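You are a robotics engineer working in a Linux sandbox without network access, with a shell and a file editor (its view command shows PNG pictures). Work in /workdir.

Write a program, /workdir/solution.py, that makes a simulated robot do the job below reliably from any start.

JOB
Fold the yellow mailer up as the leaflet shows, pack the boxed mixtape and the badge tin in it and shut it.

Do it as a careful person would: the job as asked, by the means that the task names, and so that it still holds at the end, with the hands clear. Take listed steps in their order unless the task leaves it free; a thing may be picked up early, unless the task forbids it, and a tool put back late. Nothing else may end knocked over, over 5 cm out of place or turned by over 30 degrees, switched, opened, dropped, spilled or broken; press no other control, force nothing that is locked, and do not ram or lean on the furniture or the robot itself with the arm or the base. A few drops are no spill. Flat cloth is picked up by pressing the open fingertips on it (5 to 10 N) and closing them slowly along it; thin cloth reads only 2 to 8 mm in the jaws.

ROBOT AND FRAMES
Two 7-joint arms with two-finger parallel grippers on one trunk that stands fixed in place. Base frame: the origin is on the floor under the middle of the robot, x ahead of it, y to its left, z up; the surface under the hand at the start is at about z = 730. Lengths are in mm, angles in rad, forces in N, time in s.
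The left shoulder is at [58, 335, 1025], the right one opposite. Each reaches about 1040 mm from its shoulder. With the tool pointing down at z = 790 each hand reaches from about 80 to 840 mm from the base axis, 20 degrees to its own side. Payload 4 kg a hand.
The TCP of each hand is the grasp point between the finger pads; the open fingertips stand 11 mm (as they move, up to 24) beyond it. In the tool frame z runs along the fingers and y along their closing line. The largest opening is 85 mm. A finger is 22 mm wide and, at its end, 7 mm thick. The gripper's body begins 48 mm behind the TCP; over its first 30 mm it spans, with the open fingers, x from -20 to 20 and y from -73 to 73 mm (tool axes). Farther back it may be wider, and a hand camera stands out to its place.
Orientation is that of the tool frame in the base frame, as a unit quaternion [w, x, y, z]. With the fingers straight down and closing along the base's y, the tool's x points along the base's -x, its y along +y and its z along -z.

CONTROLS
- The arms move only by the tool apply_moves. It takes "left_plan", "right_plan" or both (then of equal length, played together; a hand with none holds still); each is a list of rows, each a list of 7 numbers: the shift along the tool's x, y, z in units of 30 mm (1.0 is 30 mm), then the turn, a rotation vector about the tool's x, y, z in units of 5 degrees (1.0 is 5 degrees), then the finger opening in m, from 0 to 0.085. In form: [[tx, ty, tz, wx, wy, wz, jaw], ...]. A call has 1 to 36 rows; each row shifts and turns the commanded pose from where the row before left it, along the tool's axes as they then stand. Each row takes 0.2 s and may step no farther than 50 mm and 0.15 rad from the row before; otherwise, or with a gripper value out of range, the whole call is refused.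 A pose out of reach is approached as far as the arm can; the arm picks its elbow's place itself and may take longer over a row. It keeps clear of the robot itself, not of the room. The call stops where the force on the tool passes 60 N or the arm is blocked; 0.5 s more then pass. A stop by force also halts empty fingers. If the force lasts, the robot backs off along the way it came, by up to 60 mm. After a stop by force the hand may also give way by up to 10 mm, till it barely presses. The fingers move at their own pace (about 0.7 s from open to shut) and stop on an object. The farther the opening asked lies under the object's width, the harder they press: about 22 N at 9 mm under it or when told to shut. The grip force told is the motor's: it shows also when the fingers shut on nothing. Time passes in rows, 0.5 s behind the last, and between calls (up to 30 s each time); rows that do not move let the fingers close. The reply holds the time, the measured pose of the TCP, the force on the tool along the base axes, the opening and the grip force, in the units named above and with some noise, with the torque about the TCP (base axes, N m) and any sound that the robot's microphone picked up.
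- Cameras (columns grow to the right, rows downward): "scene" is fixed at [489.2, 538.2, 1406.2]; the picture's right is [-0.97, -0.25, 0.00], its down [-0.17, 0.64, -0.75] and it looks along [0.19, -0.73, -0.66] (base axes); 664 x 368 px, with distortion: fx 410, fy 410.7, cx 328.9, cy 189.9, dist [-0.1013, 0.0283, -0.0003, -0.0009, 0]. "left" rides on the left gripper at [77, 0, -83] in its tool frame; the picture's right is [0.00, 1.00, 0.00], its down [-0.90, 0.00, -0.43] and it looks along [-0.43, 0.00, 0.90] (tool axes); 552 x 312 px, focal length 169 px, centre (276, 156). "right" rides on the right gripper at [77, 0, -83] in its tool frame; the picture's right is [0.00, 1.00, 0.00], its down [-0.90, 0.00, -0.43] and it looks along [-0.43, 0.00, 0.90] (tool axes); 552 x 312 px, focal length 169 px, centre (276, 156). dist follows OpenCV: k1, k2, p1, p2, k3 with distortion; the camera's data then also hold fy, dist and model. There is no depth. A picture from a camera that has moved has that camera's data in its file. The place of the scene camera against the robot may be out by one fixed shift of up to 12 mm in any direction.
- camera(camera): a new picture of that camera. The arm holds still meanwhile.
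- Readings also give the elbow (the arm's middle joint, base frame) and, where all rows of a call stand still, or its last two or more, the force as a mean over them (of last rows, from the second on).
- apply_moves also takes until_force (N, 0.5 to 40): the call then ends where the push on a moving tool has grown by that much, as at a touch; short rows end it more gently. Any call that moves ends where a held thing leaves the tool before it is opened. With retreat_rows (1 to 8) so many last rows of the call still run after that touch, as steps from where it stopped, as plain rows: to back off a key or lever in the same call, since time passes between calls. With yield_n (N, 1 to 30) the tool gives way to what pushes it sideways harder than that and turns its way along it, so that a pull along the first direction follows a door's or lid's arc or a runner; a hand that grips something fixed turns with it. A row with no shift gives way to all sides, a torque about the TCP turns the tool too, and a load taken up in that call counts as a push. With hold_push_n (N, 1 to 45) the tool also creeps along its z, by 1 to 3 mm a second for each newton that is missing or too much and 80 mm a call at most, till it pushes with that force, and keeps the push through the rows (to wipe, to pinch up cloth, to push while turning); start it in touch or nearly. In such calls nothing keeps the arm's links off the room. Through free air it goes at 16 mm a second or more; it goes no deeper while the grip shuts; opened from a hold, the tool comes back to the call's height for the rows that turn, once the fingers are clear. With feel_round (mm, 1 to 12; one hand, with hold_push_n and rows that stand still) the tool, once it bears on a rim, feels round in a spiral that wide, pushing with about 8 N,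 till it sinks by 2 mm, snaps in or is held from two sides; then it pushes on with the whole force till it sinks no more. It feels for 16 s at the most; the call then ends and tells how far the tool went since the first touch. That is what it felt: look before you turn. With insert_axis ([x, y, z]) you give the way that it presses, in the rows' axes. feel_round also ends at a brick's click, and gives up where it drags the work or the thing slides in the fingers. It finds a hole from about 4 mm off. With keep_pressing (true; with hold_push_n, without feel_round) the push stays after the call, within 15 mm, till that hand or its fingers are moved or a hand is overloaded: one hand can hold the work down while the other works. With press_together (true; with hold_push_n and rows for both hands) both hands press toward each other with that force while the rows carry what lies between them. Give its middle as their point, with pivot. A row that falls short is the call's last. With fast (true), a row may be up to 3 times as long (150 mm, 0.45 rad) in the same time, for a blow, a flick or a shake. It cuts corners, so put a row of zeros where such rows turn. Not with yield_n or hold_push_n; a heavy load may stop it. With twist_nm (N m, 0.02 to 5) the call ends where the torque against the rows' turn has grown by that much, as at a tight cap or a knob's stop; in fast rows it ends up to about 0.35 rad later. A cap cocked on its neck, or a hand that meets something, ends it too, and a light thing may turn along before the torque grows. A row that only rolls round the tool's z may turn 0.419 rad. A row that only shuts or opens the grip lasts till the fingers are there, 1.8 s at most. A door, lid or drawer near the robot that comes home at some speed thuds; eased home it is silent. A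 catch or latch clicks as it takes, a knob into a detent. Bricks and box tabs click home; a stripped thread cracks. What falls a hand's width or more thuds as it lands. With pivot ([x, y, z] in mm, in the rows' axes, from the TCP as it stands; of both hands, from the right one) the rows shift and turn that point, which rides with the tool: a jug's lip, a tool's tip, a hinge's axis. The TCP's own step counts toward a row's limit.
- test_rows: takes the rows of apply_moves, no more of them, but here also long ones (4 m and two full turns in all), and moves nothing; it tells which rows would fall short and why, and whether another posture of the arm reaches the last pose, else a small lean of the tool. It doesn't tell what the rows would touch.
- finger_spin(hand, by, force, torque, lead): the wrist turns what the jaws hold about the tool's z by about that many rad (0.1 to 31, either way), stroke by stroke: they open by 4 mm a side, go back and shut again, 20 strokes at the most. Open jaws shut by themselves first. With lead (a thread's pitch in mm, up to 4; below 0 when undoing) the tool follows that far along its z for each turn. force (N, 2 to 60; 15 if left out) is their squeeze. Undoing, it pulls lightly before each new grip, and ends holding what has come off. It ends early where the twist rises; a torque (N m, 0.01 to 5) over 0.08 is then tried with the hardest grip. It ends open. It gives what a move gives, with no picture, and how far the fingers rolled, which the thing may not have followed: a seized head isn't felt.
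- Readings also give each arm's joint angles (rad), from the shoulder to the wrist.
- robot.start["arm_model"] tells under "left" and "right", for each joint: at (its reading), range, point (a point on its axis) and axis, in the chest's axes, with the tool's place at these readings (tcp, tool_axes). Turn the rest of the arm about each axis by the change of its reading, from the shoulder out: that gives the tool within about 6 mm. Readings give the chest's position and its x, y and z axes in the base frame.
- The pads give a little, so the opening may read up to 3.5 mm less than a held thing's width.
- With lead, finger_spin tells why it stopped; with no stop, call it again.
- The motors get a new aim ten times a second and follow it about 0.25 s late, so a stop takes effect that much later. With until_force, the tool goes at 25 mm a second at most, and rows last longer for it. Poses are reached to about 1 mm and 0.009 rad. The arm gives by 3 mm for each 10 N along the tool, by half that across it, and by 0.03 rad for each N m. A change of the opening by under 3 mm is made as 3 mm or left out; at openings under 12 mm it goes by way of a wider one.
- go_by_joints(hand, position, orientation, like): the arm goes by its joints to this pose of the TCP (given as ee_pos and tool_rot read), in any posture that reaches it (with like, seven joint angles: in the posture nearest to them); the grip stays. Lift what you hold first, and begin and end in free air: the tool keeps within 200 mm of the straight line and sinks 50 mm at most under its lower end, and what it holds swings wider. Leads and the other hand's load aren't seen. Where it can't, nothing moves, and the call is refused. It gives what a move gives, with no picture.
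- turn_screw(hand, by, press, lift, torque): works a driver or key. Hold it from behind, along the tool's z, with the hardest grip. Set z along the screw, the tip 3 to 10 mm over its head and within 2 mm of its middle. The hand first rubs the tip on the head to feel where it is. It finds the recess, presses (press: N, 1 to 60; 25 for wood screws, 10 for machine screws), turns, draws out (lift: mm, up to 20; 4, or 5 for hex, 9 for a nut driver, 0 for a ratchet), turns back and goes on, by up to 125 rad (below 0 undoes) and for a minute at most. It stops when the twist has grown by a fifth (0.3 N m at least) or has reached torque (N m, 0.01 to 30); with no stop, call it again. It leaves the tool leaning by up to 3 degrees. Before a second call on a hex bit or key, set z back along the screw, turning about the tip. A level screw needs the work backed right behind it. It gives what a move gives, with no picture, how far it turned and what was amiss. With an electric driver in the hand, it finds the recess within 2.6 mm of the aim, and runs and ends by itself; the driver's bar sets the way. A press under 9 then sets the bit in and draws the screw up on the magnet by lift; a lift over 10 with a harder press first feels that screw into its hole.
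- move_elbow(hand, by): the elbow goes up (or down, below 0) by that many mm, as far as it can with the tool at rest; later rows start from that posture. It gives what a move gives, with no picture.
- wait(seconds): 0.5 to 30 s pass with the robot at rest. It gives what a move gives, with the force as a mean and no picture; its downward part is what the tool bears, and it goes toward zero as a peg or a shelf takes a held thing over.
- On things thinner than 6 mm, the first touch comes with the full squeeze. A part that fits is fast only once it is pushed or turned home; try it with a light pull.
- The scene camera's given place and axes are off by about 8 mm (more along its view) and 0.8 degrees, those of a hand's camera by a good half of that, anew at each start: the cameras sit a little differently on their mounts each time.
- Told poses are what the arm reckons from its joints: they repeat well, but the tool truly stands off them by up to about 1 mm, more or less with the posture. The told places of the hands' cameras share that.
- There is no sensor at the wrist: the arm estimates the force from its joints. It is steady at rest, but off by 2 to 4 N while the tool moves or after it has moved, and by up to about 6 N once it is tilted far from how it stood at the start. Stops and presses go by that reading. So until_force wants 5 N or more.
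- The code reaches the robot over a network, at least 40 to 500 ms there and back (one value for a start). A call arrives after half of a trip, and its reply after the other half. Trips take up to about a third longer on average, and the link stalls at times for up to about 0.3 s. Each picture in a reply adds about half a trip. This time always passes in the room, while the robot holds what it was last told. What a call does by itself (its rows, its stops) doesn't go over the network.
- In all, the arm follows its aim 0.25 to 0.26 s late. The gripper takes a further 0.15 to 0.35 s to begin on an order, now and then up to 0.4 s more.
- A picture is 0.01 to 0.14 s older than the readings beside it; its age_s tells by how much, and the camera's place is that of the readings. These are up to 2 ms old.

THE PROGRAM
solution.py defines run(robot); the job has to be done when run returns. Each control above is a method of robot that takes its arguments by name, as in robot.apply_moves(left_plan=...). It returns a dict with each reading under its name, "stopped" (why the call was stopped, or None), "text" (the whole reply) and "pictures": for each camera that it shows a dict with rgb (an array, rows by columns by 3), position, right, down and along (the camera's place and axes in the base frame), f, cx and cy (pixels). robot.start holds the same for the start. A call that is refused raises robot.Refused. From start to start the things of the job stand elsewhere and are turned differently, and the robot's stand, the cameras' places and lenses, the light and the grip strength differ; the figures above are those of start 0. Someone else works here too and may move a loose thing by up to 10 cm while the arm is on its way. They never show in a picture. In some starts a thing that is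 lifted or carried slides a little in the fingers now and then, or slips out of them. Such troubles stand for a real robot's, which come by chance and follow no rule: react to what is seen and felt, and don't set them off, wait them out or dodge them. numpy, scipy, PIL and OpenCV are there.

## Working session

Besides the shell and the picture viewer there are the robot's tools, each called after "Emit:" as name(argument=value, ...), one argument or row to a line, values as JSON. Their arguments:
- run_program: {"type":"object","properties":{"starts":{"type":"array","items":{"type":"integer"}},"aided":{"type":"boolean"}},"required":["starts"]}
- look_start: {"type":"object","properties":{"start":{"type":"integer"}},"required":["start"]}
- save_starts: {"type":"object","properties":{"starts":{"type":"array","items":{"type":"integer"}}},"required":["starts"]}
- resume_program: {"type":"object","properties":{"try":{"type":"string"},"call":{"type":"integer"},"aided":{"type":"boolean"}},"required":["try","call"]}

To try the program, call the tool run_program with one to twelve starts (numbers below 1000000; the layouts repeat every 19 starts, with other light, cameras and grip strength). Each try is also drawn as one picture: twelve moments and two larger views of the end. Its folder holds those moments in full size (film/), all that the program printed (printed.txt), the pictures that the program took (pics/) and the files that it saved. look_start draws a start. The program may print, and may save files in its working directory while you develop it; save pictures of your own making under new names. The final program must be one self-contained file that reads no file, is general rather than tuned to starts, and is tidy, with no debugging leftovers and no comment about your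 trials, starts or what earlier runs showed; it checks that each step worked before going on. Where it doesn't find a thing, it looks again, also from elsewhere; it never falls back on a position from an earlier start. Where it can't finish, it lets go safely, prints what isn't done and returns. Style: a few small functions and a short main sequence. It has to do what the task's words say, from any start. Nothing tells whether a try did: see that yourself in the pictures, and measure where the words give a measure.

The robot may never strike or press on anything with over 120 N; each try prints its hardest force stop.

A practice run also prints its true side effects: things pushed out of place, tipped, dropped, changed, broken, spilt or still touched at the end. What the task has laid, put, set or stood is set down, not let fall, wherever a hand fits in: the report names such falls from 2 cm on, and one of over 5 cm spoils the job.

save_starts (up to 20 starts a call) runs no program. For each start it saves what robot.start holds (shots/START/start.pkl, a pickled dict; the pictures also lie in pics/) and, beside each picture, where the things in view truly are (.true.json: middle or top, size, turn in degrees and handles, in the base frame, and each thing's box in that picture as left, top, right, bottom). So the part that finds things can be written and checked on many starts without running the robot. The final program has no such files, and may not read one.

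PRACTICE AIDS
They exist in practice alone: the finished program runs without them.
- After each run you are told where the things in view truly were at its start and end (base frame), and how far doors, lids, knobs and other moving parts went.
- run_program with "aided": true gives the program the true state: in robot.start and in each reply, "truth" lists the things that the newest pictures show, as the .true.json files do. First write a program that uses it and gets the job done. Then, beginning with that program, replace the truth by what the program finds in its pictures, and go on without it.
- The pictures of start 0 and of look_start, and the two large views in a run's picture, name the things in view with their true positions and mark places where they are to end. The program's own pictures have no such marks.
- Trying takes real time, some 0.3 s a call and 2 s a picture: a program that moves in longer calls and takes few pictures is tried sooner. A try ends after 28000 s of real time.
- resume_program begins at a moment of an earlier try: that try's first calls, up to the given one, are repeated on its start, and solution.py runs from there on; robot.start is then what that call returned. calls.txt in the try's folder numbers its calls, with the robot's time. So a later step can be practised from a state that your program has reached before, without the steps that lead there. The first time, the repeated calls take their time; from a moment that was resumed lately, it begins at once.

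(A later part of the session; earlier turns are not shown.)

View /workdir/v/a.png

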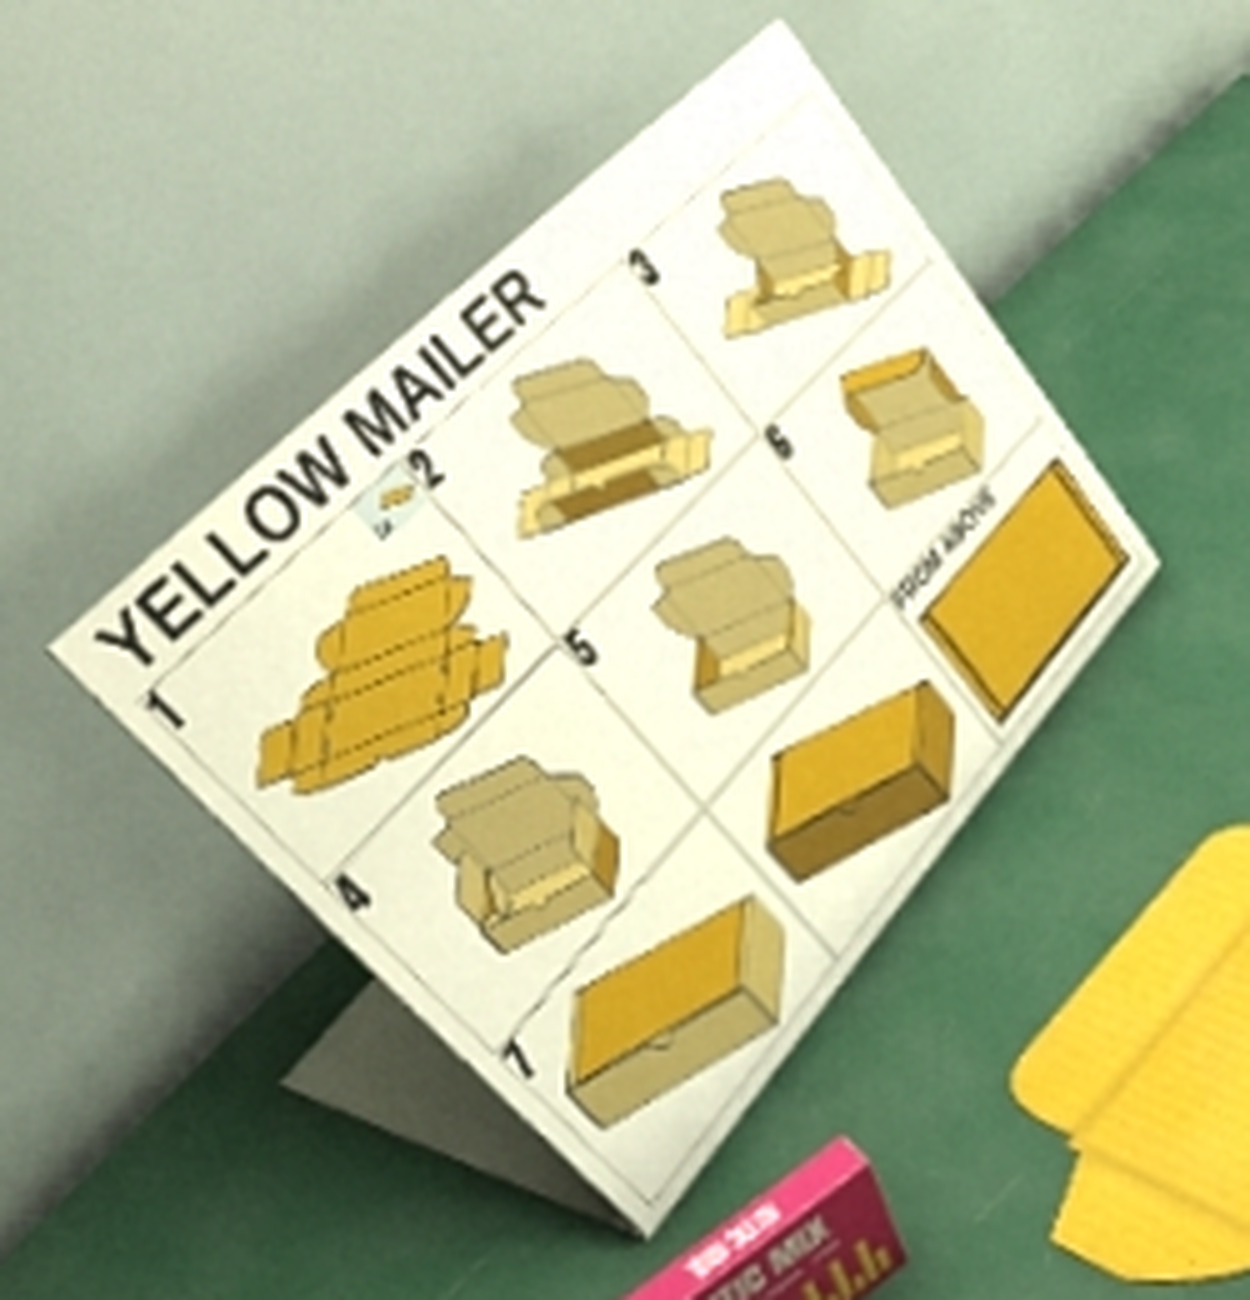

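```bash
cd /workdir; cat > geo.py <<'E'
import json,pickle,numpy as np,collections
acc=collections.defaultdict(list)
for s in range(19):
    T={}
    for c in ['scene','left','right']:
        d=json.load(open(f'shots/{s}/pics/000_{c}.true.json'))
        for t in d['things']: T[t['name']]=t
    m=T['yellow mailer']; c=np.array(m['centre'])
    a=np.radians(m['yaw']+90)
    l,r=T.get('yellow mailer left inner wall'),T.get('yellow mailer right inner wall')
    if l and r:
        d=np.array(l['centre'])-r['centre']; a=np.arctan2(d[1],d[0])-np.pi/2
    else: continue
    R=np.array([[np.cos(a),-np.sin(a),0],[np.sin(a),np.cos(a),0],[0,0,1]])
    for k,t in T.items():
        if 'pivot' in t:
            acc[k,'pivot'].append(R.T@(t['pivot']-c)); acc[k,'centre'].append(R.T@(t['centre']-c)); acc[k,'axis'].append(R.T@t['axis'])
            acc[k,'now'].append([t['now']]+t['shut_open'])
            if 'handles' in t: acc[k,'handle'].append(R.T@(t['handles'][0]-c))
for k in sorted(set(k for k,_ in acc)):
    print(k[14:].ljust(18),*[f"{w} {np.round(np.mean(acc[k,w],0),1)}" for w in ['pivot','centre','axis','handle','now'] if (k,w) in acc],len(acc[k,'pivot']))
E
python3 geo.py
cat > lib.py <<'E'
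import numpy as np, cv2, pickle
from scipy.spatial.transform import Rotation as Rot
np.set_printoptions(precision=1, suppress=True, linewidth=160)
def unit(v):
    v=np.asarray(v,float); return v/np.linalg.norm(v)
def rot(axis,deg): return Rot.from_rotvec(unit(axis)*np.radians(deg)).as_matrix()
def quat2R(q): return Rot.from_quat([q[1],q[2],q[3],q[0]]).as_matrix()
def frame(z,y):
    z=unit(z); y=np.asarray(y,float); y=unit(y-z*(y@z)); return np.column_stack([np.cross(y,z),y,z])
DOWN=frame([0,0,-1],[0,1,0])
class Bot:
    def __init__(s,robot):
        s.r=robot; s.last=robot.start; s.cmd={}; s.jaw={}
        for h in ('left','right'):
            s.cmd[h]=s.pose(h); s.jaw[h]=min(85,s.last[h+'_grip_width'])
    def pose(s,h): return np.array(s.last[h+'_ee_pos'],float),quat2R(s.last[h+'_tool_rot'])
    def force(s,h): return np.array(s.last[h+'_force'],float)
    def take(s,rep):
        s.last={**s.last,**rep}; return rep
    def go(s,left=None,right=None,step=40,turn=0.13,sync=False,**kw):
        """each: list of (p,R,jaw) way points; equal lengths"""
        plans={h:w for h,w in (('left',left),('right',right)) if w is not None}
        for h in plans:
            if isinstance(plans[h],tuple): plans[h]=[plans[h]]
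            if sync: s.cmd[h]=s.pose(h)
        n=max(len(w) for w in plans.values())
        rows={h:[] for h in plans}; cur={h:s.cmd[h] for h in plans}; cmds={h:[] for h in plans}
        for i in range(n):
            tg={}
            for h,w in plans.items():
                p,R,j=w[min(i,len(w)-1)]
                p=cur[h][0] if p is None else np.array(p,float); R=cur[h][1] if R is None else R
                if j is not None: s.jaw[h]=j
                tg[h]=(p,R,s.jaw[h])
            k=1
            for h,(p,R,j) in tg.items():
                k=max(k,int(np.ceil(np.linalg.norm(p-cur[h][0])/step-1e-6)),int(np.ceil(Rot.from_matrix(cur[h][1].T@R).magnitude()/turn-1e-6)))
            for h,(p,R,j) in tg.items():
                p0,R0=cur[h]; w=Rot.from_matrix(R0.T@R).as_rotvec()
                for q in range(k):
                    Rq=R0@Rot.from_rotvec(w*q/k).as_matrix()
                    rows[h].append([*map(float,Rq.T@(p-p0)/k/30),*map(float,np.degrees(w/k)/5),float(j)/1000])
                cur[h]=(p,R)
        N=len(next(iter(rows.values())))
        for a in range(0,N,36):
            rep=s.take(s.r.apply_moves(**{h+'_plan':rows[h][a:a+36] for h in rows},**kw))
            if rep['stopped']:
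                print('STOP',rep['stopped'])
                for h in plans: s.cmd[h]=s.pose(h)
                return rep
        for h in plans: s.cmd[h]=cur[h]
        return rep
    def pic(s,c): return s.take(s.r.camera(camera=c))['pictures'][c]
    def show(s,tag=''):
        print(tag,'t',s.last['time'],*[f"| {h[0]} p {s.pose(h)[0]} err {s.pose(h)[0]-s.cmd[h][0]} F {s.force(h)} w {s.last[h+'_grip_width']}" for h in ('left','right')])
def truth(rep): 
    t=rep.get('truth') or []
    if isinstance(t,dict): t=t.get('things',t)
    return {x['name']:x for x in t}
E
cat > mk.sh <<'E'
#!/bin/bash
cat "$@" > /workdir/solution.py
E
chmod +x mk.sh
cat > e1.py <<'E'
def run(robot):
    b=Bot(robot)
    print(robot.start.keys()); print(str(robot.start.get('truth'))[:500])
    rep=b.go(left=([450,400,1000],DOWN,0),right=([640,-10,1000],rot([0,1,0],25)@DOWN,85))
    print(rep.keys()); print(rep['text']); b.show()
    b.pic('right')
    b.go(right=([660,-10,880],rot([0,1,0],25)@DOWN,85)); b.show(); b.pic('right')
    b.go(right=([780,-10,880],rot([0,1,0],25)@DOWN,85)); b.show(); b.pic('right')
    b.go(right=([850,-30,950],rot([0,1,0],-15)@DOWN,85)); b.show(); b.pic('right')
    b.go(right=([560,-150,950],DOWN,85)); b.show()
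    b.go(left=([620,130,850],DOWN,0),right=([560,-100,900],rot([0,0,1],80)@rot([0,1,0],-30)@DOWN,85)); b.show(); b.pic('right'); b.pic('scene')
    b.go(left=([620,130,850],rot([0,0,1],90)@DOWN,0)); b.show(); b.pic('right'); b.pic('scene'); rep=b.pic('left')
    print(b.last['text'])
    print(list(truth(b.last)))
E
./mk.sh lib.py e1.py
```

```text
back wall          pivot [52.4  0.   0. ] centre [76.9 -0.   0. ] axis [-0. -1.  0.] now [ 0. 90.  0.] 4
front wall         pivot [-52.7  -0.    0. ] centre [-76.9  -0.    0. ] axis [0. 1. 0.] now [ 0. 90.  0.] 4
left back ear      pivot [ 77.7 100.    0. ] centre [ 75.3 122.5   0. ] axis [ 1. -0.  0.] handle [ 71.4 140.7   0. ] now [ 0. 90.  0.] 2
left front ear     pivot [-78.1  99.7   0. ] centre [-75.8 122.3   0. ] axis [ 1. -0.  0.] handle [-72.3 140.5   0. ] now [ 0. 90.  0.] 4
left inner wall    pivot [  0.  159.3   0. ] centre [-1.000e-01  1.833e+02  0.000e+00] axis [ 1. -0.  0.] handle [ -0.  199.5   0. ] now [ 0. 90.  0.] 4
left outer wall    pivot [ -0.4 103.2   0. ] centre [ -0.2 128.    0. ] axis [ 1. -0.  0.] now [ 0. 90.  0.] 4
left wall top      pivot [ -0.2 152.3   0. ] centre [ -0.  155.9   0. ] axis [ 1. -0.  0.] now [ 0. 90.  0.] 4
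right back ear     pivot [ 77.8 -99.9   0. ] centre [  75.6 -122.4    0. ] axis [-1.  0.  0.] handle [  71.8 -140.5    0. ] now [ 0. 90.  0.] 4
right front ear    pivot [ -78.  -100.1    0. ] centre [ -75.6 -122.6    0. ] axis [-1.  0.  0.] handle [ -71.7 -140.5    0. ] now [ 0. 90.  0.] 4
right inner wall   pivot [-1.00e-01 -1.59e+02  0.00e+00] centre [-1.000e-01 -1.833e+02  0.000e+00] axis [-1.  0.  0.] handle [   0.2 -199.5    0. ] now [ 0. 90.  0.] 4
right lid wing     pivot [150.7 -91.9   0. ] centre [ 154.  -109.2    0. ] axis [-1. -0.  0.] handle [ 165.2 -123.5    0. ] now [ 0. 90.  0.] 2
right outer wall   pivot [-1.000e-01 -1.033e+02  0.000e+00] centre [-1.000e-01 -1.278e+02  0.000e+00] axis [-1.  0.  0.] now [ 0. 90.  0.] 4
right wall top     pivot [   0.2 -152.2    0. ] centre [   0.2 -155.8    0. ] axis [-1.  0.  0.] now [ 0. 90.  0.] 4
```

Emit:
run_program(
  starts=[4],
  aided=true,
)

```text
start 4: the program ran to its end; ended at 16 s after 16 calls; force stops 0; side effects: none; picture: runs/002_start4/film.png
truly, at the start (base frame, mm): yellow mailer middle [619.0, -1.0, 731.0], turned -93.0 degrees; boxed mixtape middle [876.0, 204.0, 764.0], turned -106.0 degrees; yellow mailer inside top [623.0, -2.0, 733.0], turned -93.0 degrees; badge tin middle [735.0, -231.0, 740.0], turned -75.0 degrees; yellow mailer left front ear middle [549.0, 125.0, 731.0], turned to -0.0 degrees (shut 90.0, open 0.0); yellow mailer right front ear middle [538.0, -120.0, 731.0], turned to -0.0 degrees (shut 90.0, open 0.0); yellow mailer left inner wall middle [627.0, 182.0, 731.0], turned to 0.0 degrees (shut 90.0, open 0.0); yellow mailer left wall top middle [626.0, 154.0, 731.0], turned to 0.0 degrees (shut 90.0, open 0.0); yellow mailer right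 inner wall middle [610.0, -184.0, 731.0], turned to 0.0 degrees (shut 90.0, open 0.0); yellow mailer left outer wall middle [624.0, 127.0, 731.0], turned to 0.0 degrees (shut 90.0, open 0.0); yellow mailer right wall top middle [612.0, -157.0, 731.0], turned to 0.0 degrees (shut 90.0, open 0.0); yellow mailer right outer wall middle [613.0, -129.0, 731.0], turned to 0.0 degrees (shut 90.0, open 0.0); yellow mailer front wall middle [542.0, 2.0, 731.0], turned to 0.0 degrees (shut 90.0, open 0.0); yellow mailer left back ear middle [700.0, 118.0, 731.0], turned to 0.0 degrees (shut 90.0, open 0.0); yellow mailer right back ear middle [689.0, -127.0, 731.0], turned to 0.0 degrees (shut 90.0, open 0.0); yellow mailer back wall middle [696.0, -5.0, 731.0], turned to -0.0 degrees (shut 90.0, open 0.0)
truly, at the end (base frame, mm): yellow mailer middle [619.0, -1.0, 731.0], turned -93.0 degrees; boxed mixtape middle [876.0, 204.0, 764.0], turned -106.0 degrees; yellow mailer inside top [623.0, -2.0, 733.0], turned -93.0 degrees; badge tin middle [735.0, -231.0, 740.0], turned -75.0 degrees; yellow mailer left outer wall middle [624.0, 127.0, 731.0], turned to 0.0 degrees (shut 90.0, open 0.0); yellow mailer left back ear middle [700.0, 118.0, 731.0], turned to 0.0 degrees (shut 90.0, open 0.0); yellow mailer back wall middle [696.0, -5.0, 731.0], turned to -0.0 degrees (shut 90.0, open 0.0); yellow mailer left wall top middle [626.0, 154.0, 731.0], turned to 0.0 degrees (shut 90.0, open 0.0); yellow mailer left front ear middle [549.0, 125.0, 731.0], turned to -0.0 degrees (shut 90.0, open 0.0); yellow mailer front wall middle [542.0, 2.0, 731.0], turned to 0.0 degrees (shut 90.0, open 0.0); yellow mailer left inner wall middle [627.0, 182.0, 731.0], turned to 0.0 degrees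 (shut 90.0, open 0.0); yellow mailer left lid wing middle [777.0, 101.0, 731.0], turned to 0.0 degrees (shut 90.0, open 0.0); yellow mailer lid middle [771.0, -8.0, 731.0], turned to -0.0 degrees (shut 90.0, open 0.0); yellow mailer right front ear middle [538.0, -120.0, 731.0], turned to -0.0 degrees (shut 90.0, open 0.0); yellow mailer right outer wall middle [613.0, -129.0, 731.0], turned to 0.0 degrees (shut 90.0, open 0.0); yellow mailer right back ear middle [689.0, -127.0, 731.0], turned to 0.0 degrees (shut 90.0, open 0.0)
truly, parts that move: yellow mailer left front ear turns from 90 (shut) to 0 (open) degrees: -0 at the start, -0 to -0 on the way, -0 at the end; yellow mailer right front ear turns from 90 (shut) to 0 (open) degrees: -0 at the start, -0 to -0 on the way, -0 at the end; yellow mailer left inner wall turns from 90 (shut) to 0 (open) degrees: 0 at the start, 0 to 0 on the way, 0 at the end; yellow mailer left wall top turns from 90 (shut) to 0 (open) degrees: 0 at the start, 0 to 0 on the way, 0 at the end; yellow mailer right inner wall turns from 90 (shut) to 0 (open) degrees: 0 at the start, 0 to 0 on the way, 0 at the end; yellow mailer left outer wall turns from 90 (shut) to 0 (open) degrees: 0 at the start, 0 to 0 on the way, 0 at the end; yellow mailer right wall top turns from 90 (shut) to 0 (open) degrees: 0 at the start, 0 to 0 on the way, 0 at the end; yellow mailer right outer wall turns from 90 (shut) to 0 (open) degrees: 0 at the start, 0 to 0 on the way, 0 at the end
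1, 0.001, 1.0, 0.0]
left_force: [-1.2, -0.9, 1.4]
left_ft_torque: [0.11, -0.24, -0.03]
left_grip_width: 0.0
left_grip_force: 20.1
left_joint angles: [-0.48, 0.34, -0.649, 1.63, 0.215, 1.243, 2.934]
left_elbow: [178.0, 398.9, 1423.2]
right_ee_pos: [590.7, -78.2, 1017.9]
right_tool_rot: [-0.137, 0.001, 0.991, 0.0]
right_force: [-0.3, -0.8, -0.1]
right_ft_torque: [0.26, -0.24, 0.05]
right_grip_width: 85.1
right_grip_force: 0.0
right_joint angles: [0.305, 1.049, -0.59, 0.328, 0.375, 2.051, 2.599]
right_elbow: [407.9, -227.1, 1237.1]
right hand out of reach, approached as far as the arm can: row 4 (row 4: joint 6 at its end (1 is at the shoulder); short by 8.0 mm and 0.017 rad)
left joints allow a turn about the tool's z of: [1.047, -6.283]
right joints allow a turn about the tool's z of: [5.76, -0.524]
chest position: [-0.0, -0.0, 1024.9]
chest axes: [[1.0, 0.0001, 0.0], [-0.0001, 1.0, 0.0], [0.0, 0.0, 1.0]]
 t 1.7 | l p [ 469.1  330.2 1013.8] err [ 19.1 -69.8  13.8] F [-1.2 -0.9  1.4] w 0.0 | r p [ 590.7  -78.2 1017.9] err [-49.3 -68.2  17.9] F [-0.3 -0.8 -0.1] w 85.1
 t 3.2 | l p [ 469.4  329.8 1013.6] err [ 19.4 -70.2  13.6] F [-1.4 -0.8  1.6] w 0.0 | r p [630.4 -78.3 903.5] err [-29.6 -68.3  23.5] F [-0.4  0.2  0.4] w 85.1
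 t 4.6 | l p [ 469.4  329.7 1013.6] err [ 19.4 -70.3  13.6] F [-1.5 -1.4  0.9] w 0.0 | r p [643.  -78.6 905.2] err [-137.   -68.6   25.2] F [-2.2  0.3  0.4] w 85.1
 t 6.7 | l p [ 469.5  329.8 1013.4] err [ 19.5 -70.2  13.4] F [-0.4 -1.1  0.7] w 0.0 | r p [701.2 -98.6 985.2] err [-148.8  -68.6   35.2] F [-1.4 -0.1 -0.9] w 85.1
 t 8.9 | l p [ 469.4  329.8 1013.5] err [ 19.4 -70.2  13.5] F [-0.8  0.2 -1.5] w 0.0 | r p [ 414.8 -218.5  938.8] err [-145.2  -68.5  -11.2] F [1.  0.5 0.3] w 85.1
 t 12.3 | l p [640.   59.6 863.1] err [ 20.  -70.4  13.1] F [-2.   0.3  0.6] w 0.0 | r p [ 423.7 -168.9  888.7] err [-136.3  -68.9  -11.3] F [1.  0.2 0.9] w 85.1
 t 15.7 | l p [640.1  59.5 863.8] err [ 20.1 -70.5  13.8] F [1.2 1.4 0.5] w 0.0 | r p [ 423.4 -169.   888.6] err [-136.6  -69.   -11.4] F [1.1 0.1 1. ] w 85.1
taken
['yellow mailer', 'boxed mixtape', 'yellow mailer inside', 'badge tin', 'yellow mailer left outer wall', 'yellow mailer left back ear', 'yellow mailer back wall', 'yellow mailer left wall top', 'yellow mailer left front ear', 'yellow mailer front wall', 'yellow mailer left inner wall', 'yellow mailer left lid wing', 'yellow mailer lid', 'yellow mailer right front ear', 'yellow mailer right outer wall', 'yellow mailer right back ear']
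```

```bash
cd /workdir; ls runs/002_start4 runs/002_start4/*/; head -c 2500 runs/002_start4/printed.txt; cut -c1-200 runs/002_start4/calls.txt
```

```text
runs/002_start4:
calls.txt
film
film.png
pics
printed.txt
solution.py

runs/002_start4/film/:
00_0s.png
01_0s.png
02_7s.png
03_7s.png
04_12s.png
05_12s.png
06_12s.png
07_12s.png
08_16s.png
09_16s.png
10_16s.png
11_16s.png

runs/002_start4/pics/:
000_left.json
000_left.png
000_right.json
000_right.png
000_scene.json
000_scene.png
002_right.json
002_right.png
004_right.json
004_right.png
006_right.json
006_right.png
009_right.json
009_right.png
013_right.json
013_right.png
014_scene.json
014_scene.png
016_right.json
016_right.png
017_scene.json
017_scene.png
018_left.json
018_left.png
dict_keys(['stopped', 'text', 'time', 'left_ee_pos', 'left_tool_rot', 'left_force', 'left_ft_torque', 'left_grip_width', 'left_grip_force', 'left_joint angles', 'left_elbow', 'right_ee_pos', 'right_tool_rot', 'right_force', 'right_ft_torque', 'right_grip_width', 'right_grip_force', 'right_joint angles', 'right_elbow', 'chest position', 'chest axes', 'truth', 'pictures', 'arm_model'])
[{'name': 'yellow mailer', 'centre': [619.0, -1.0, 731.0], 'size': [206.0, 105.0, 3.0], 'yaw': -93.0, 'tilt': 0, 'foot_top_z': [730.0, 733.0]}, {'name': 'boxed mixtape', 'centre': [876.0, 204.0, 764.0], 'size': [109.0, 69.0, 17.0], 'yaw': -106.0, 'tilt': 90, 'foot_top_z': [730.0, 799.0]}, {'name': 'yellow mailer inside', 'top': [623.0, -2.0, 733.0], 'size': [162.0, 78.0], 'yaw': -93.0}, {'name': 'badge tin', 'centre': [735.0, -231.0, 740.0], 'size': [50.0, 50.0, 21.0], 'yaw': -75.0, 'tilt': 0, '
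dict_keys(['stopped', 'text', 'time', 'left_ee_pos', 'left_tool_rot', 'left_force', 'left_ft_torque', 'left_grip_width', 'left_grip_force', 'left_joint angles', 'left_elbow', 'right_ee_pos', 'right_tool_rot', 'right_force', 'right_ft_torque', 'right_grip_width', 'right_grip_force', 'right_joint angles', 'right_elbow', 'right hand out of reach, approached as far as the arm can', "left joints allow a turn about the tool's z of", "right joints allow a turn about the tool's z of", 'chest position', 'chest axes', 'truth', 'pictures'])
time: 1.7
left_ee_pos: [469.1, 330.2, 1013.8]
left_tool_rot: [0.001, 0.001, 1.0, 0.0]
left_force: [-1.2, -0.9, 1.4]
left_ft_torque: [0.11, -0.24, -0.03]
left_grip_width: 0.0
left_grip_force: 20.1
left_joint angles: [-0.48, 0.34, -0.649, 1.63, 0.215, 1.243, 2.934]
left_elbow: [178.0, 398.9, 1423.2]
right_ee_pos: [590.7, -78.2, 1017.9]
right_tool_rot: [-0.137, 0.001, 0.991, 0.0]
right_force: [-0.3, -0.8, -0.1]
right_ft_torque: [0.26, -0.24, 0.05]
right_grip_width: 85.1
right_grip_force: 0.0
right_joint angles: [0.305, 1.049, -0.59, 0.328, 0.375, 2.051, 2.599]
right_elbow: [407.9, -227.1, 1237.1]
right hand out of reach, approached as far as the arm can: row 4 (row 4: joint 6 at its end (1 is at the shoulder); short by 8.0 mm and 0.017 rad)
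left joints allow a turn about the tool's z of: [1.047, -6.283]
right joints allow a turn about the tool's z of: [5.76, -0.524]
chest position: [-0.0, -0.0, 1024.9]
chest axes: [[1.0, 0.0001, 0.0], [-0.0001, 1.0, 0.0], [0.0, 0.0, 1.0]]
 t 1.7 | l p [ 469.1  330.2 1013.8] err [ 19.1 -69.8  13.8] F [-1.2 -0.9  1.4] w 0.0 | r p [1 1.7 s apply_moves
2 1.8 s camera
3 3.2 s apply_moves
4 3.3 s camera
5 4.6 s apply_moves
6 4.6 s camera
7 6.7 s apply_moves
8 6.7 s camera
9 8.9 s apply_moves
10 12.3 s apply_moves
11 12.4 s camera
12 12.5 s camera
13 15.7 s apply_moves
14 15.8 s camera
15 15.8 s camera
16 15.9 s camera
```

View /workdir/runs/002_start4/film.png

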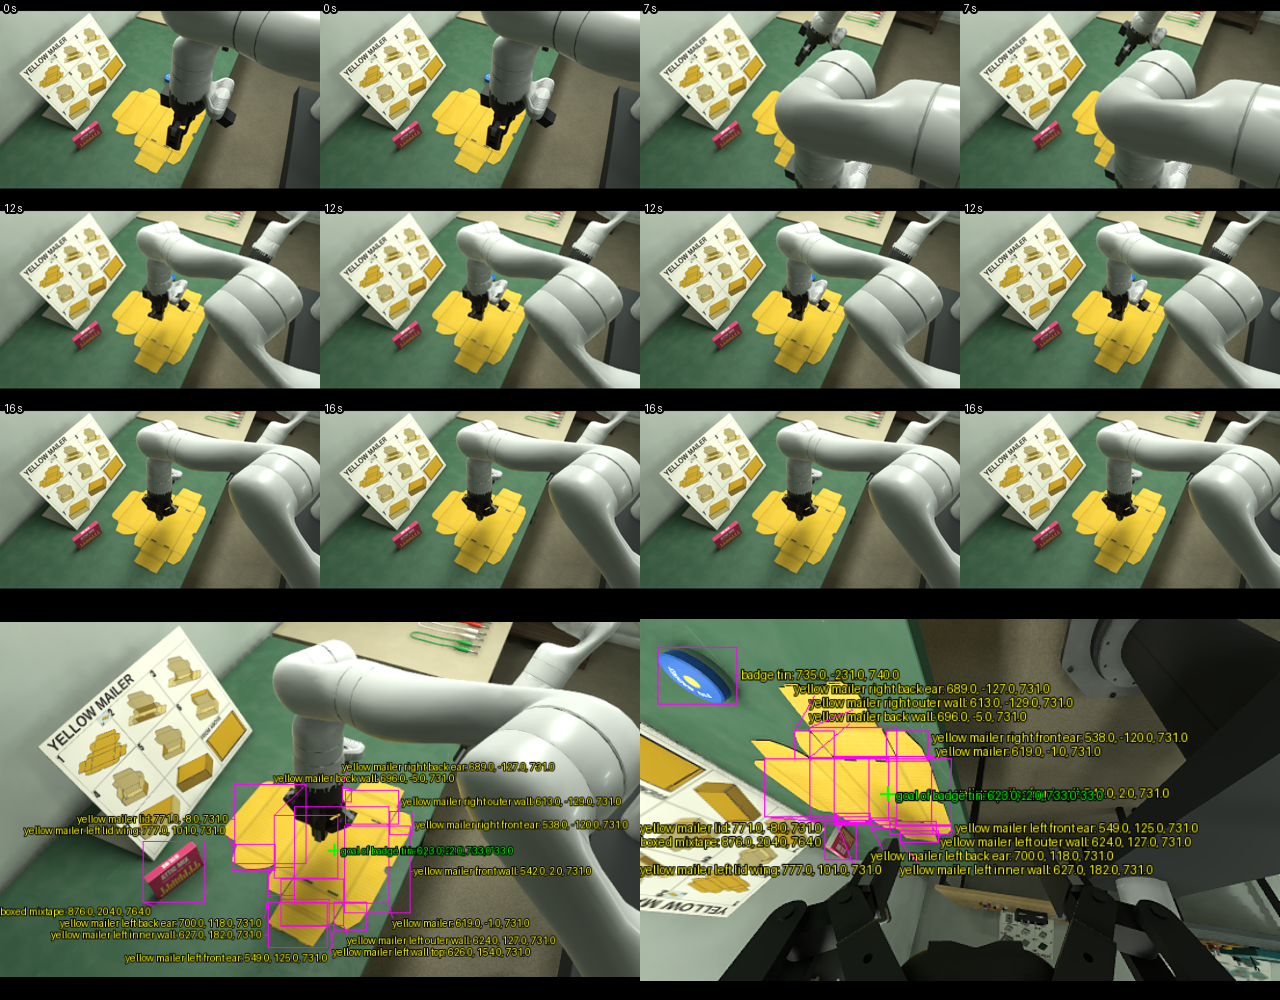

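```bash
cd /workdir; cat > mont.py <<'E'
import sys
from PIL import Image, ImageDraw
def mont(files,out='v/a.png',cols=2,scale=1.0):
    ims=[Image.open(f).convert('RGB') for f in files]
    ims=[i.resize((int(i.width*scale),int(i.height*scale)),Image.LANCZOS) for i in ims]
    W=max(i.width for i in ims);H=max(i.height for i in ims)
    rows=(len(ims)+cols-1)//cols
    m=Image.new('RGB',(W*cols,H*rows))
    for k,(i,f) in enumerate(zip(ims,files)):
        m.paste(i,((k%cols)*W,(k//cols)*H)); ImageDraw.Draw(m).text(((k%cols)*W+3,(k//cols)*H+3),f.split('/')[-1][:-4],fill=(255,0,255))
    m.save('/workdir/'+out)
if __name__=='__main__':
    mont(sys.argv[3:],cols=int(sys.argv[1]),scale=float(sys.argv[2]))
E
cd runs/002_start4/pics; python3 /workdir/mont.py 2 1.5 004_right.png 006_right.png 009_right.png 013_right.png 016_right.png 018_left.png
```

```text
(no output)
```

View /workdir/v/a.png

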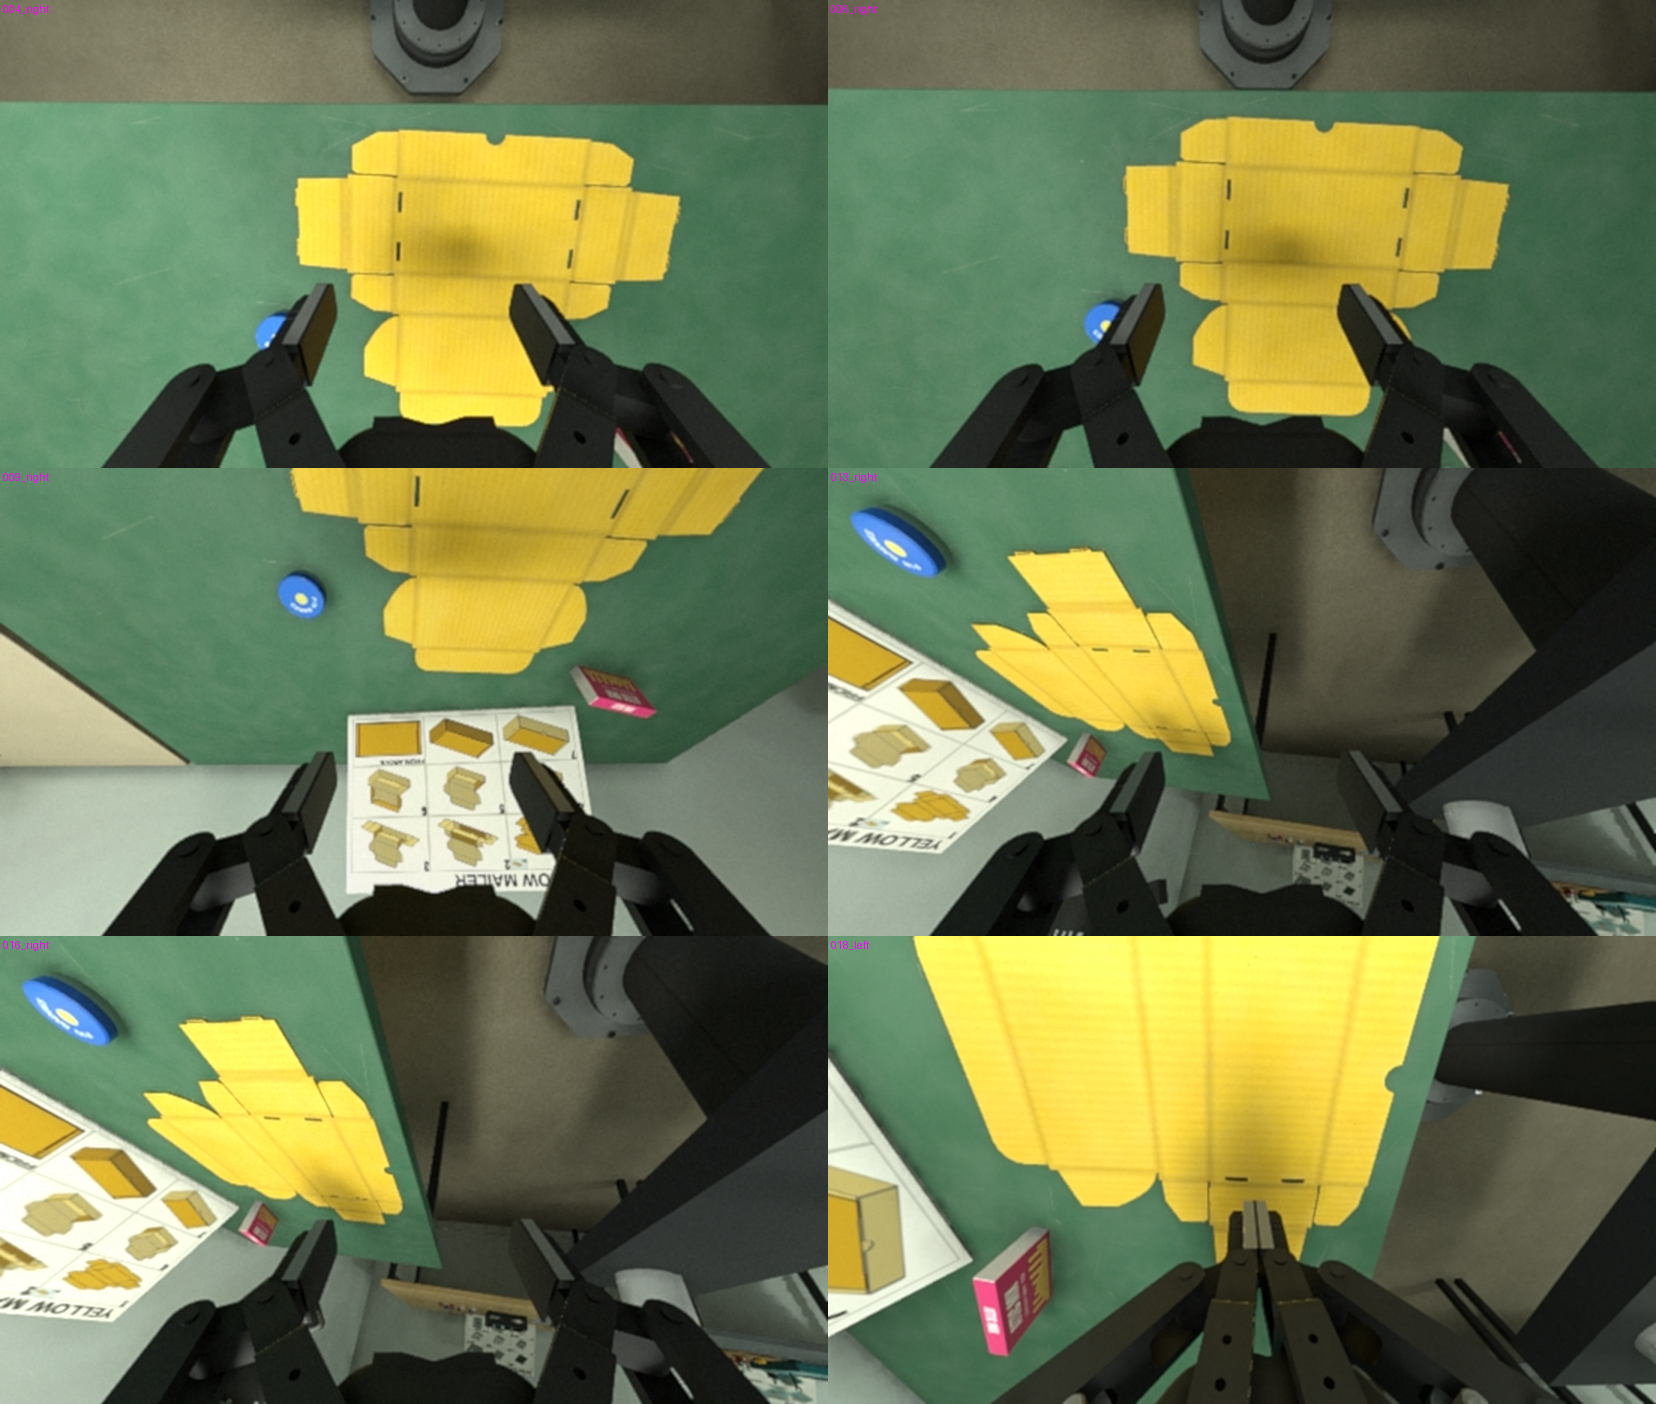

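```bash
cd /workdir; cat > rect.py <<'E'
import json,numpy as np,cv2,sys
def load(f):
    c=json.load(open(f+'.json')); c['rgb']=cv2.imread(f+'.png')[:,:,::-1].copy(); return c
def project(c,P):
    d=np.asarray(P,float)-c['position']; z=d@np.array(c['along'])
    x=d@np.array(c['right'])/z; y=d@np.array(c['down'])/z
    if 'dist' in c:
        k1,k2,p1,p2,k3=c['dist']; r=x*x+y*y; s=1+k1*r+k2*r*r+k3*r**3
        x,y=x*s+2*p1*x*y+p2*(r+2*x*x),y*s+p1*(r+2*y*y)+2*p2*x*y
    return np.stack([c['cx']+c['f']*x,c['cy']+c.get('fy',c['f'])*y],-1)
def top(c,ctr,yaw,xr,yr,s=3,z=733):
    X,Y=np.meshgrid(np.arange(xr[1],xr[0],-1/s),np.arange(yr[1],yr[0],-1/s),indexing='ij')
    a=np.radians(yaw); P=np.stack([ctr[0]+X*np.cos(a)-Y*np.sin(a),ctr[1]+X*np.sin(a)+Y*np.cos(a),0*X+z],-1)
    uv=project(c,P).astype(np.float32)-0.5
    im=cv2.remap(c['rgb'],uv[...,0],uv[...,1],cv2.INTER_CUBIC)
    for x in range(int(np.ceil(xr[0]/20))*20,xr[1],20):
        r=int((xr[1]-x)*s); im[r,::4]=(0,0,255); cv2.putText(im,str(x),(0,r),0,0.4,(255,255,255))
    for y in range(int(np.ceil(yr[0]/20))*20,yr[1],20):
        r=int((yr[1]-y)*s); im[::4,r]=(0,0,255); cv2.putText(im,str(y),(r,10),0,0.35,(255,255,255))
    return im
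if __name__=='__main__':
    c=load('runs/002_start4/pics/006_right')
    cv2.imwrite('v/a.png',top(c,(619,-1),-2.7,(-150,270),(-230,230))[:,:,::-1])
E
python3 rect.py
cat > kin.py <<'E'
import numpy as np,pickle
from scipy.spatial.transform import Rotation as Rot
from scipy.optimize import least_squares
st=pickle.load(open('/workdir/shots/0/start.pkl','rb'))
AM=st['arm_model']; CH=np.array(st['chest position'])
def rodr(a,t):
    K=np.array([[0,-a[2],a[1]],[a[2],0,-a[0]],[-a[1],a[0],0]]); return np.eye(3)+np.sin(t)*K+(1-np.cos(t))*K@K
def fk(h,q,full=False):
    m=AM[h]; R=np.eye(3); t=np.zeros(3); pts=[];ax=[]
    for i in range(7):
        a=np.array(m['axis'][i]);a=a/np.linalg.norm(a); p=np.array(m['point'][i])
        pts.append(R@p+t+CH); ax.append(R@a)
        Ri=rodr(a,q[i]-m['at'][i]); t=t+R@(p-Ri@p); R=R@Ri
    p=R@m['tcp']+t+CH; Rt=R@np.array(m['tool_axes']).T
    return (p,Rt,np.array(pts),np.array(ax)) if full else (p,Rt)
def ik(h,p,R,q0=None,n=60):
    m=AM[h]; q=np.array(m['at'] if q0 is None else q0,float); lo,hi=np.array(m['range']).T
    for it in range(n):
        pp,RR,pts,ax=fk(h,q,True)
        e=np.r_[(p-pp)/300,Rot.from_matrix(R@RR.T).as_rotvec()]
        if np.linalg.norm(e)<1e-3: break
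        J=np.vstack([np.cross(ax,pp-pts).T/300,ax.T]); w=np.ones(7)
        for k in range(3):
            Jw=J*w; dq=w*(Jw.T@np.linalg.solve(Jw@Jw.T+1e-3*np.eye(6),e))
            bad=((q>=hi-0.02)&(dq>0))|((q<=lo+0.02)&(dq<0))
            if not bad.any(): break
            w[bad]=0
        dq*=min(1,0.3/np.abs(dq).max()); q=np.clip(q+dq,lo+0.02,hi-0.02)
    return q,np.linalg.norm(e)
if __name__=='__main__':
    np.set_printoptions(precision=2,suppress=True,linewidth=150)
    print(fk('right',[0.305, 1.049, -0.59, 0.328, 0.375, 2.051, 2.599]))
    from lib import *
    np.set_printoptions(precision=2,suppress=True,linewidth=150)
    # for TCP places, the largest tilt of the tool z toward each compass direction (right arm)
    for p in ([520,0,750],[620,0,750],[620,-150,750],[620,150,750],[720,0,750],[800,0,750],[880,0,750],[520,-200,750]):
        out=[]
        for az in range(0,360,45):
            best=None;q=None
            for t in range(0,95,10):
                d=np.array([np.cos(np.radians(az)),np.sin(np.radians(az)),0])
                R=rot(np.cross([0,0,-1],d),t)@DOWN
                AM['right']['range'][6]=[-9,9]
                q,e=ik('right',np.array(p,float),R,q)
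                if e>2e-3:
                    if best is not None: break
                else: best=t
            out.append(best)
        print(p,dict(zip(range(0,360,45),out)))
E
python3 kin.py
```

```text
(array([ 590.46,  -78.29, 1018.33]), array([[-0.96,  0.  , -0.27],
       [ 0.  ,  1.  ,  0.  ],
       [ 0.27,  0.  , -0.96]]))
[520, 0, 750] {0: 90, 45: 90, 90: 90, 135: 80, 180: 30, 225: 30, 270: 40, 315: 90}
[620, 0, 750] {0: 90, 45: 90, 90: 90, 135: 40, 180: 10, 225: 10, 270: 20, 315: 90}
[620, -150, 750] {0: 90, 45: 90, 90: 90, 135: 50, 180: 20, 225: 30, 270: 60, 315: 90}
[620, 150, 750] {0: 90, 45: 90, 90: 90, 135: None, 180: None, 225: None, 270: None, 315: None}
[720, 0, 750] {0: 90, 45: 90, 90: 90, 135: None, 180: None, 225: None, 270: None, 315: 70}
[800, 0, 750] {0: 90, 45: 90, 90: None, 135: None, 180: None, 225: None, 270: None, 315: None}
[880, 0, 750] {0: 90, 45: 90, 90: None, 135: None, 180: None, 225: None, 270: None, 315: None}
[520, -200, 750] {0: 90, 45: 90, 90: 90, 135: 70, 180: 40, 225: 50, 270: 90, 315: 90}
```

View /workdir/v/a.png

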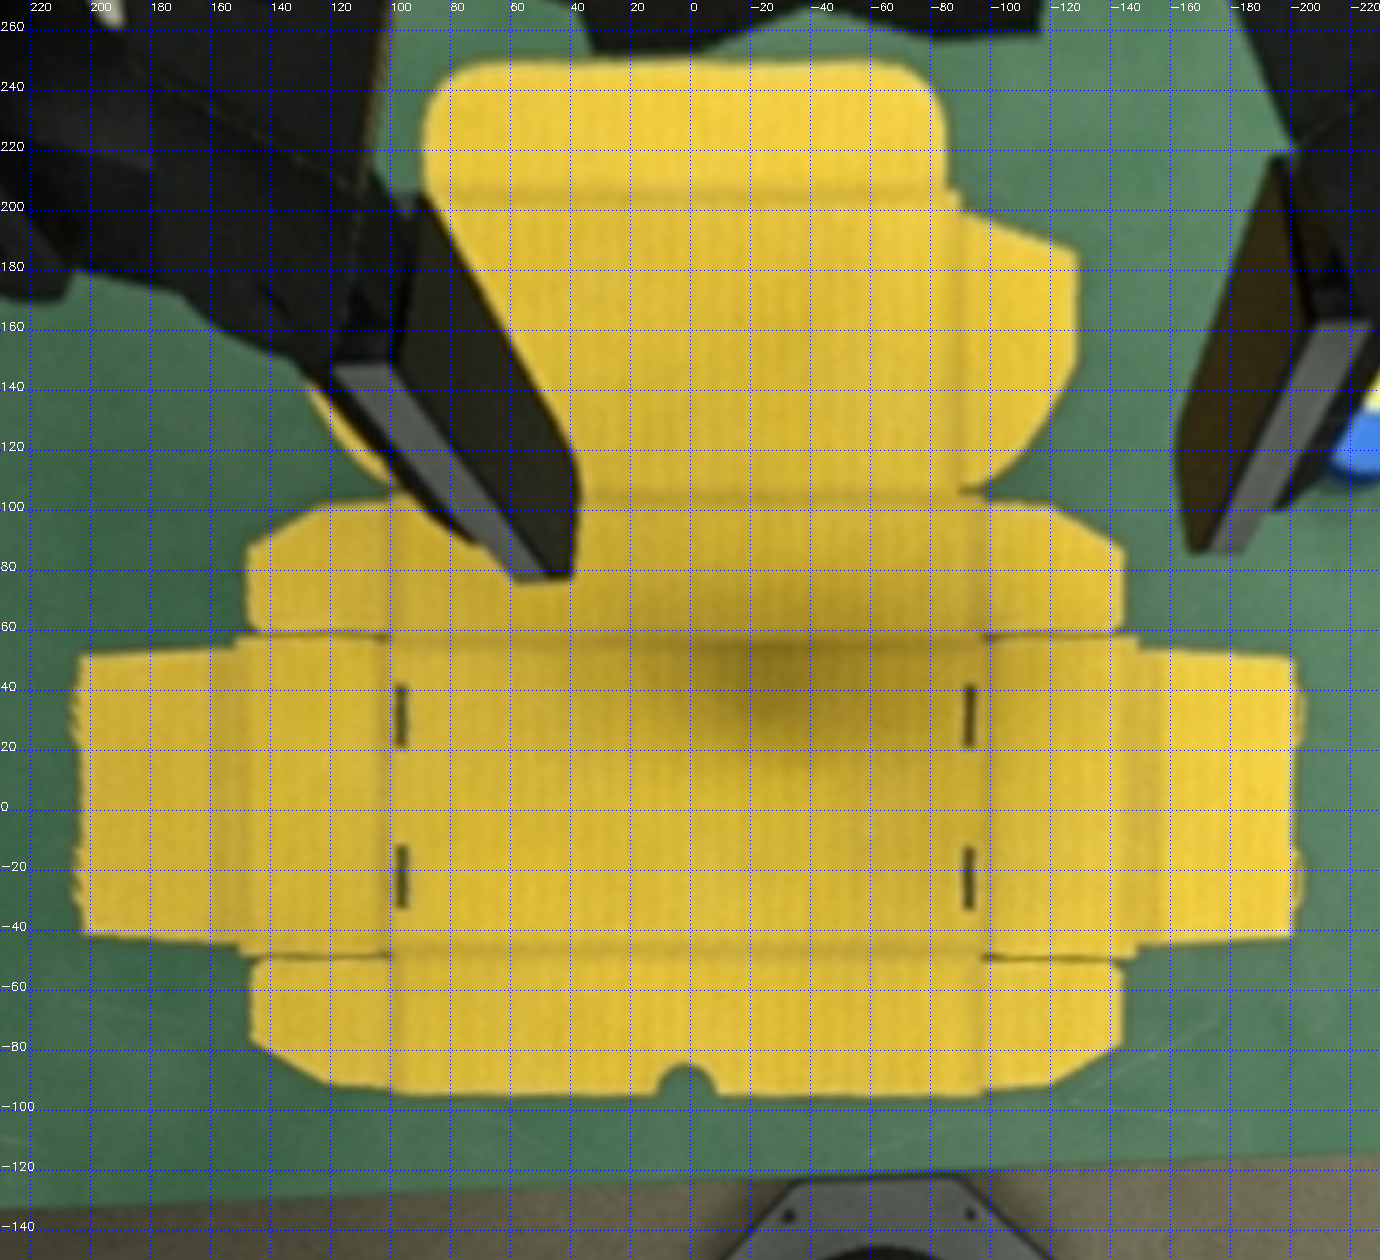

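```bash
cd /workdir; python3 - <<'E'
s=open('lib.py').read()
s=s.replace("""            if rep['stopped']:
                print('STOP',rep['stopped'])
                for h in plans: s.cmd[h]=s.pose(h)""","""            odd=[(k,v) for k,v in rep.items() if k not in s.r.start and 'joints allow' not in k]
            if odd: print('  note',odd)
            if rep['stopped'] or any('reach' in k for k,v in odd):
                print('  STOP',rep['stopped'])
                for h in plans: s.cmd[h]=s.pose(h)""")
s+='''
def tipz(w): return 11+np.sqrt(57.5**2-(w/2-5.5)**2)-44
class Mailer:
    def __init__(s,c,yaw): s.c=np.array([c[0],c[1],730.]); s.yaw=yaw; s.R=rot([0,0,1],yaw)
    def P(s,p): return s.c+s.R@np.asarray(p,float)
    def L(s,p): return s.R.T@(np.asarray(p,float)-s.c)
    def at(s,p,R,w=0,off=(0,0,0)):
        R=s.R@R; return (s.P(p)-R@(np.array(off,float)+[0,0,tipz(w)]),R,w)
def ori(az=0,tilt=0,cam=180):
    """tool z leans by tilt so that it points toward azimuth az; camera toward azimuth cam before leaning"""
    a=np.radians(az); d=np.array([np.cos(a),np.sin(a),0])
    return rot(np.cross([0,0,-1],d),tilt)@rot([0,0,1],cam-180)@DOWN
def angles(b,cam=None):
    if cam: b.pic(cam)
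    T=truth(b.last); m=T.get('yellow mailer',{})
    print('   ANG',{k[14:].replace('left ','L').replace('right ','R').replace(' wall',''):v['now'] for k,v in T.items() if 'now' in v and abs(v['now'])>0.5},m.get('centre'),m.get('yaw'),m.get('tilt'))
    return T
'''
open('lib.py','w').write(s)
E
cat > e2.py <<'E'
def run(robot):
    b=Bot(robot); M=Mailer((619,-1),-2.7)
    # gripper silhouettes
    b.go(left=([600,100,900],ori(cam=270),0),right=([560,-230,1000],ori(cam=180),85)); b.show()
    b.go(right=([600,-110,860],ori(90,65,cam=90),85)); b.show(); b.pic('right')
    b.go(left=([600,100,900],ori(cam=180),0)); b.pic('right')
    b.go(left=([600,100,900],ori(cam=180),85)); b.go(left=(None,None,85)); b.pic('right')
    b.go(left=([600,100,900],ori(cam=270),85)); b.pic('right')
    b.go(left=([600,100,900],ori(cam=270),0));  b.go(left=(None,None,0));b.pic('right')
    RL=ori(-90,35,cam=270); RR=ori(cam=180)
    b.go(left=M.at((25,50,40),RL),right=M.at((-118,-60,60),RR)); b.show()
    b.go(left=M.at((25,50,-5),RL),until_force=15,step=5); b.show('held'); print(M.L(b.pose('left')[0]))
    print(b.last['text'])
    b.go(right=M.at((-118,-60,8),RR)); b.show()
    b.go(right=M.at((-118,-60,-4),RR),until_force=5,step=2); b.show('touch')
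    for i in range(2):
        b.go(right=[(None,None,None)]*3); b.show('still')
    b.go(right=M.at((-118,-60,3),RR)); b.show()
    for z in (1.5,0.5,0,-0.5,-1,-2,0.7):
        b.go(right=[M.at((-118,-60,z),RR)]*4); b.show(z)
    b.pic('right'); b.pic('left')
E
./mk.sh lib.py e2.py
```

```text
(no output)
```

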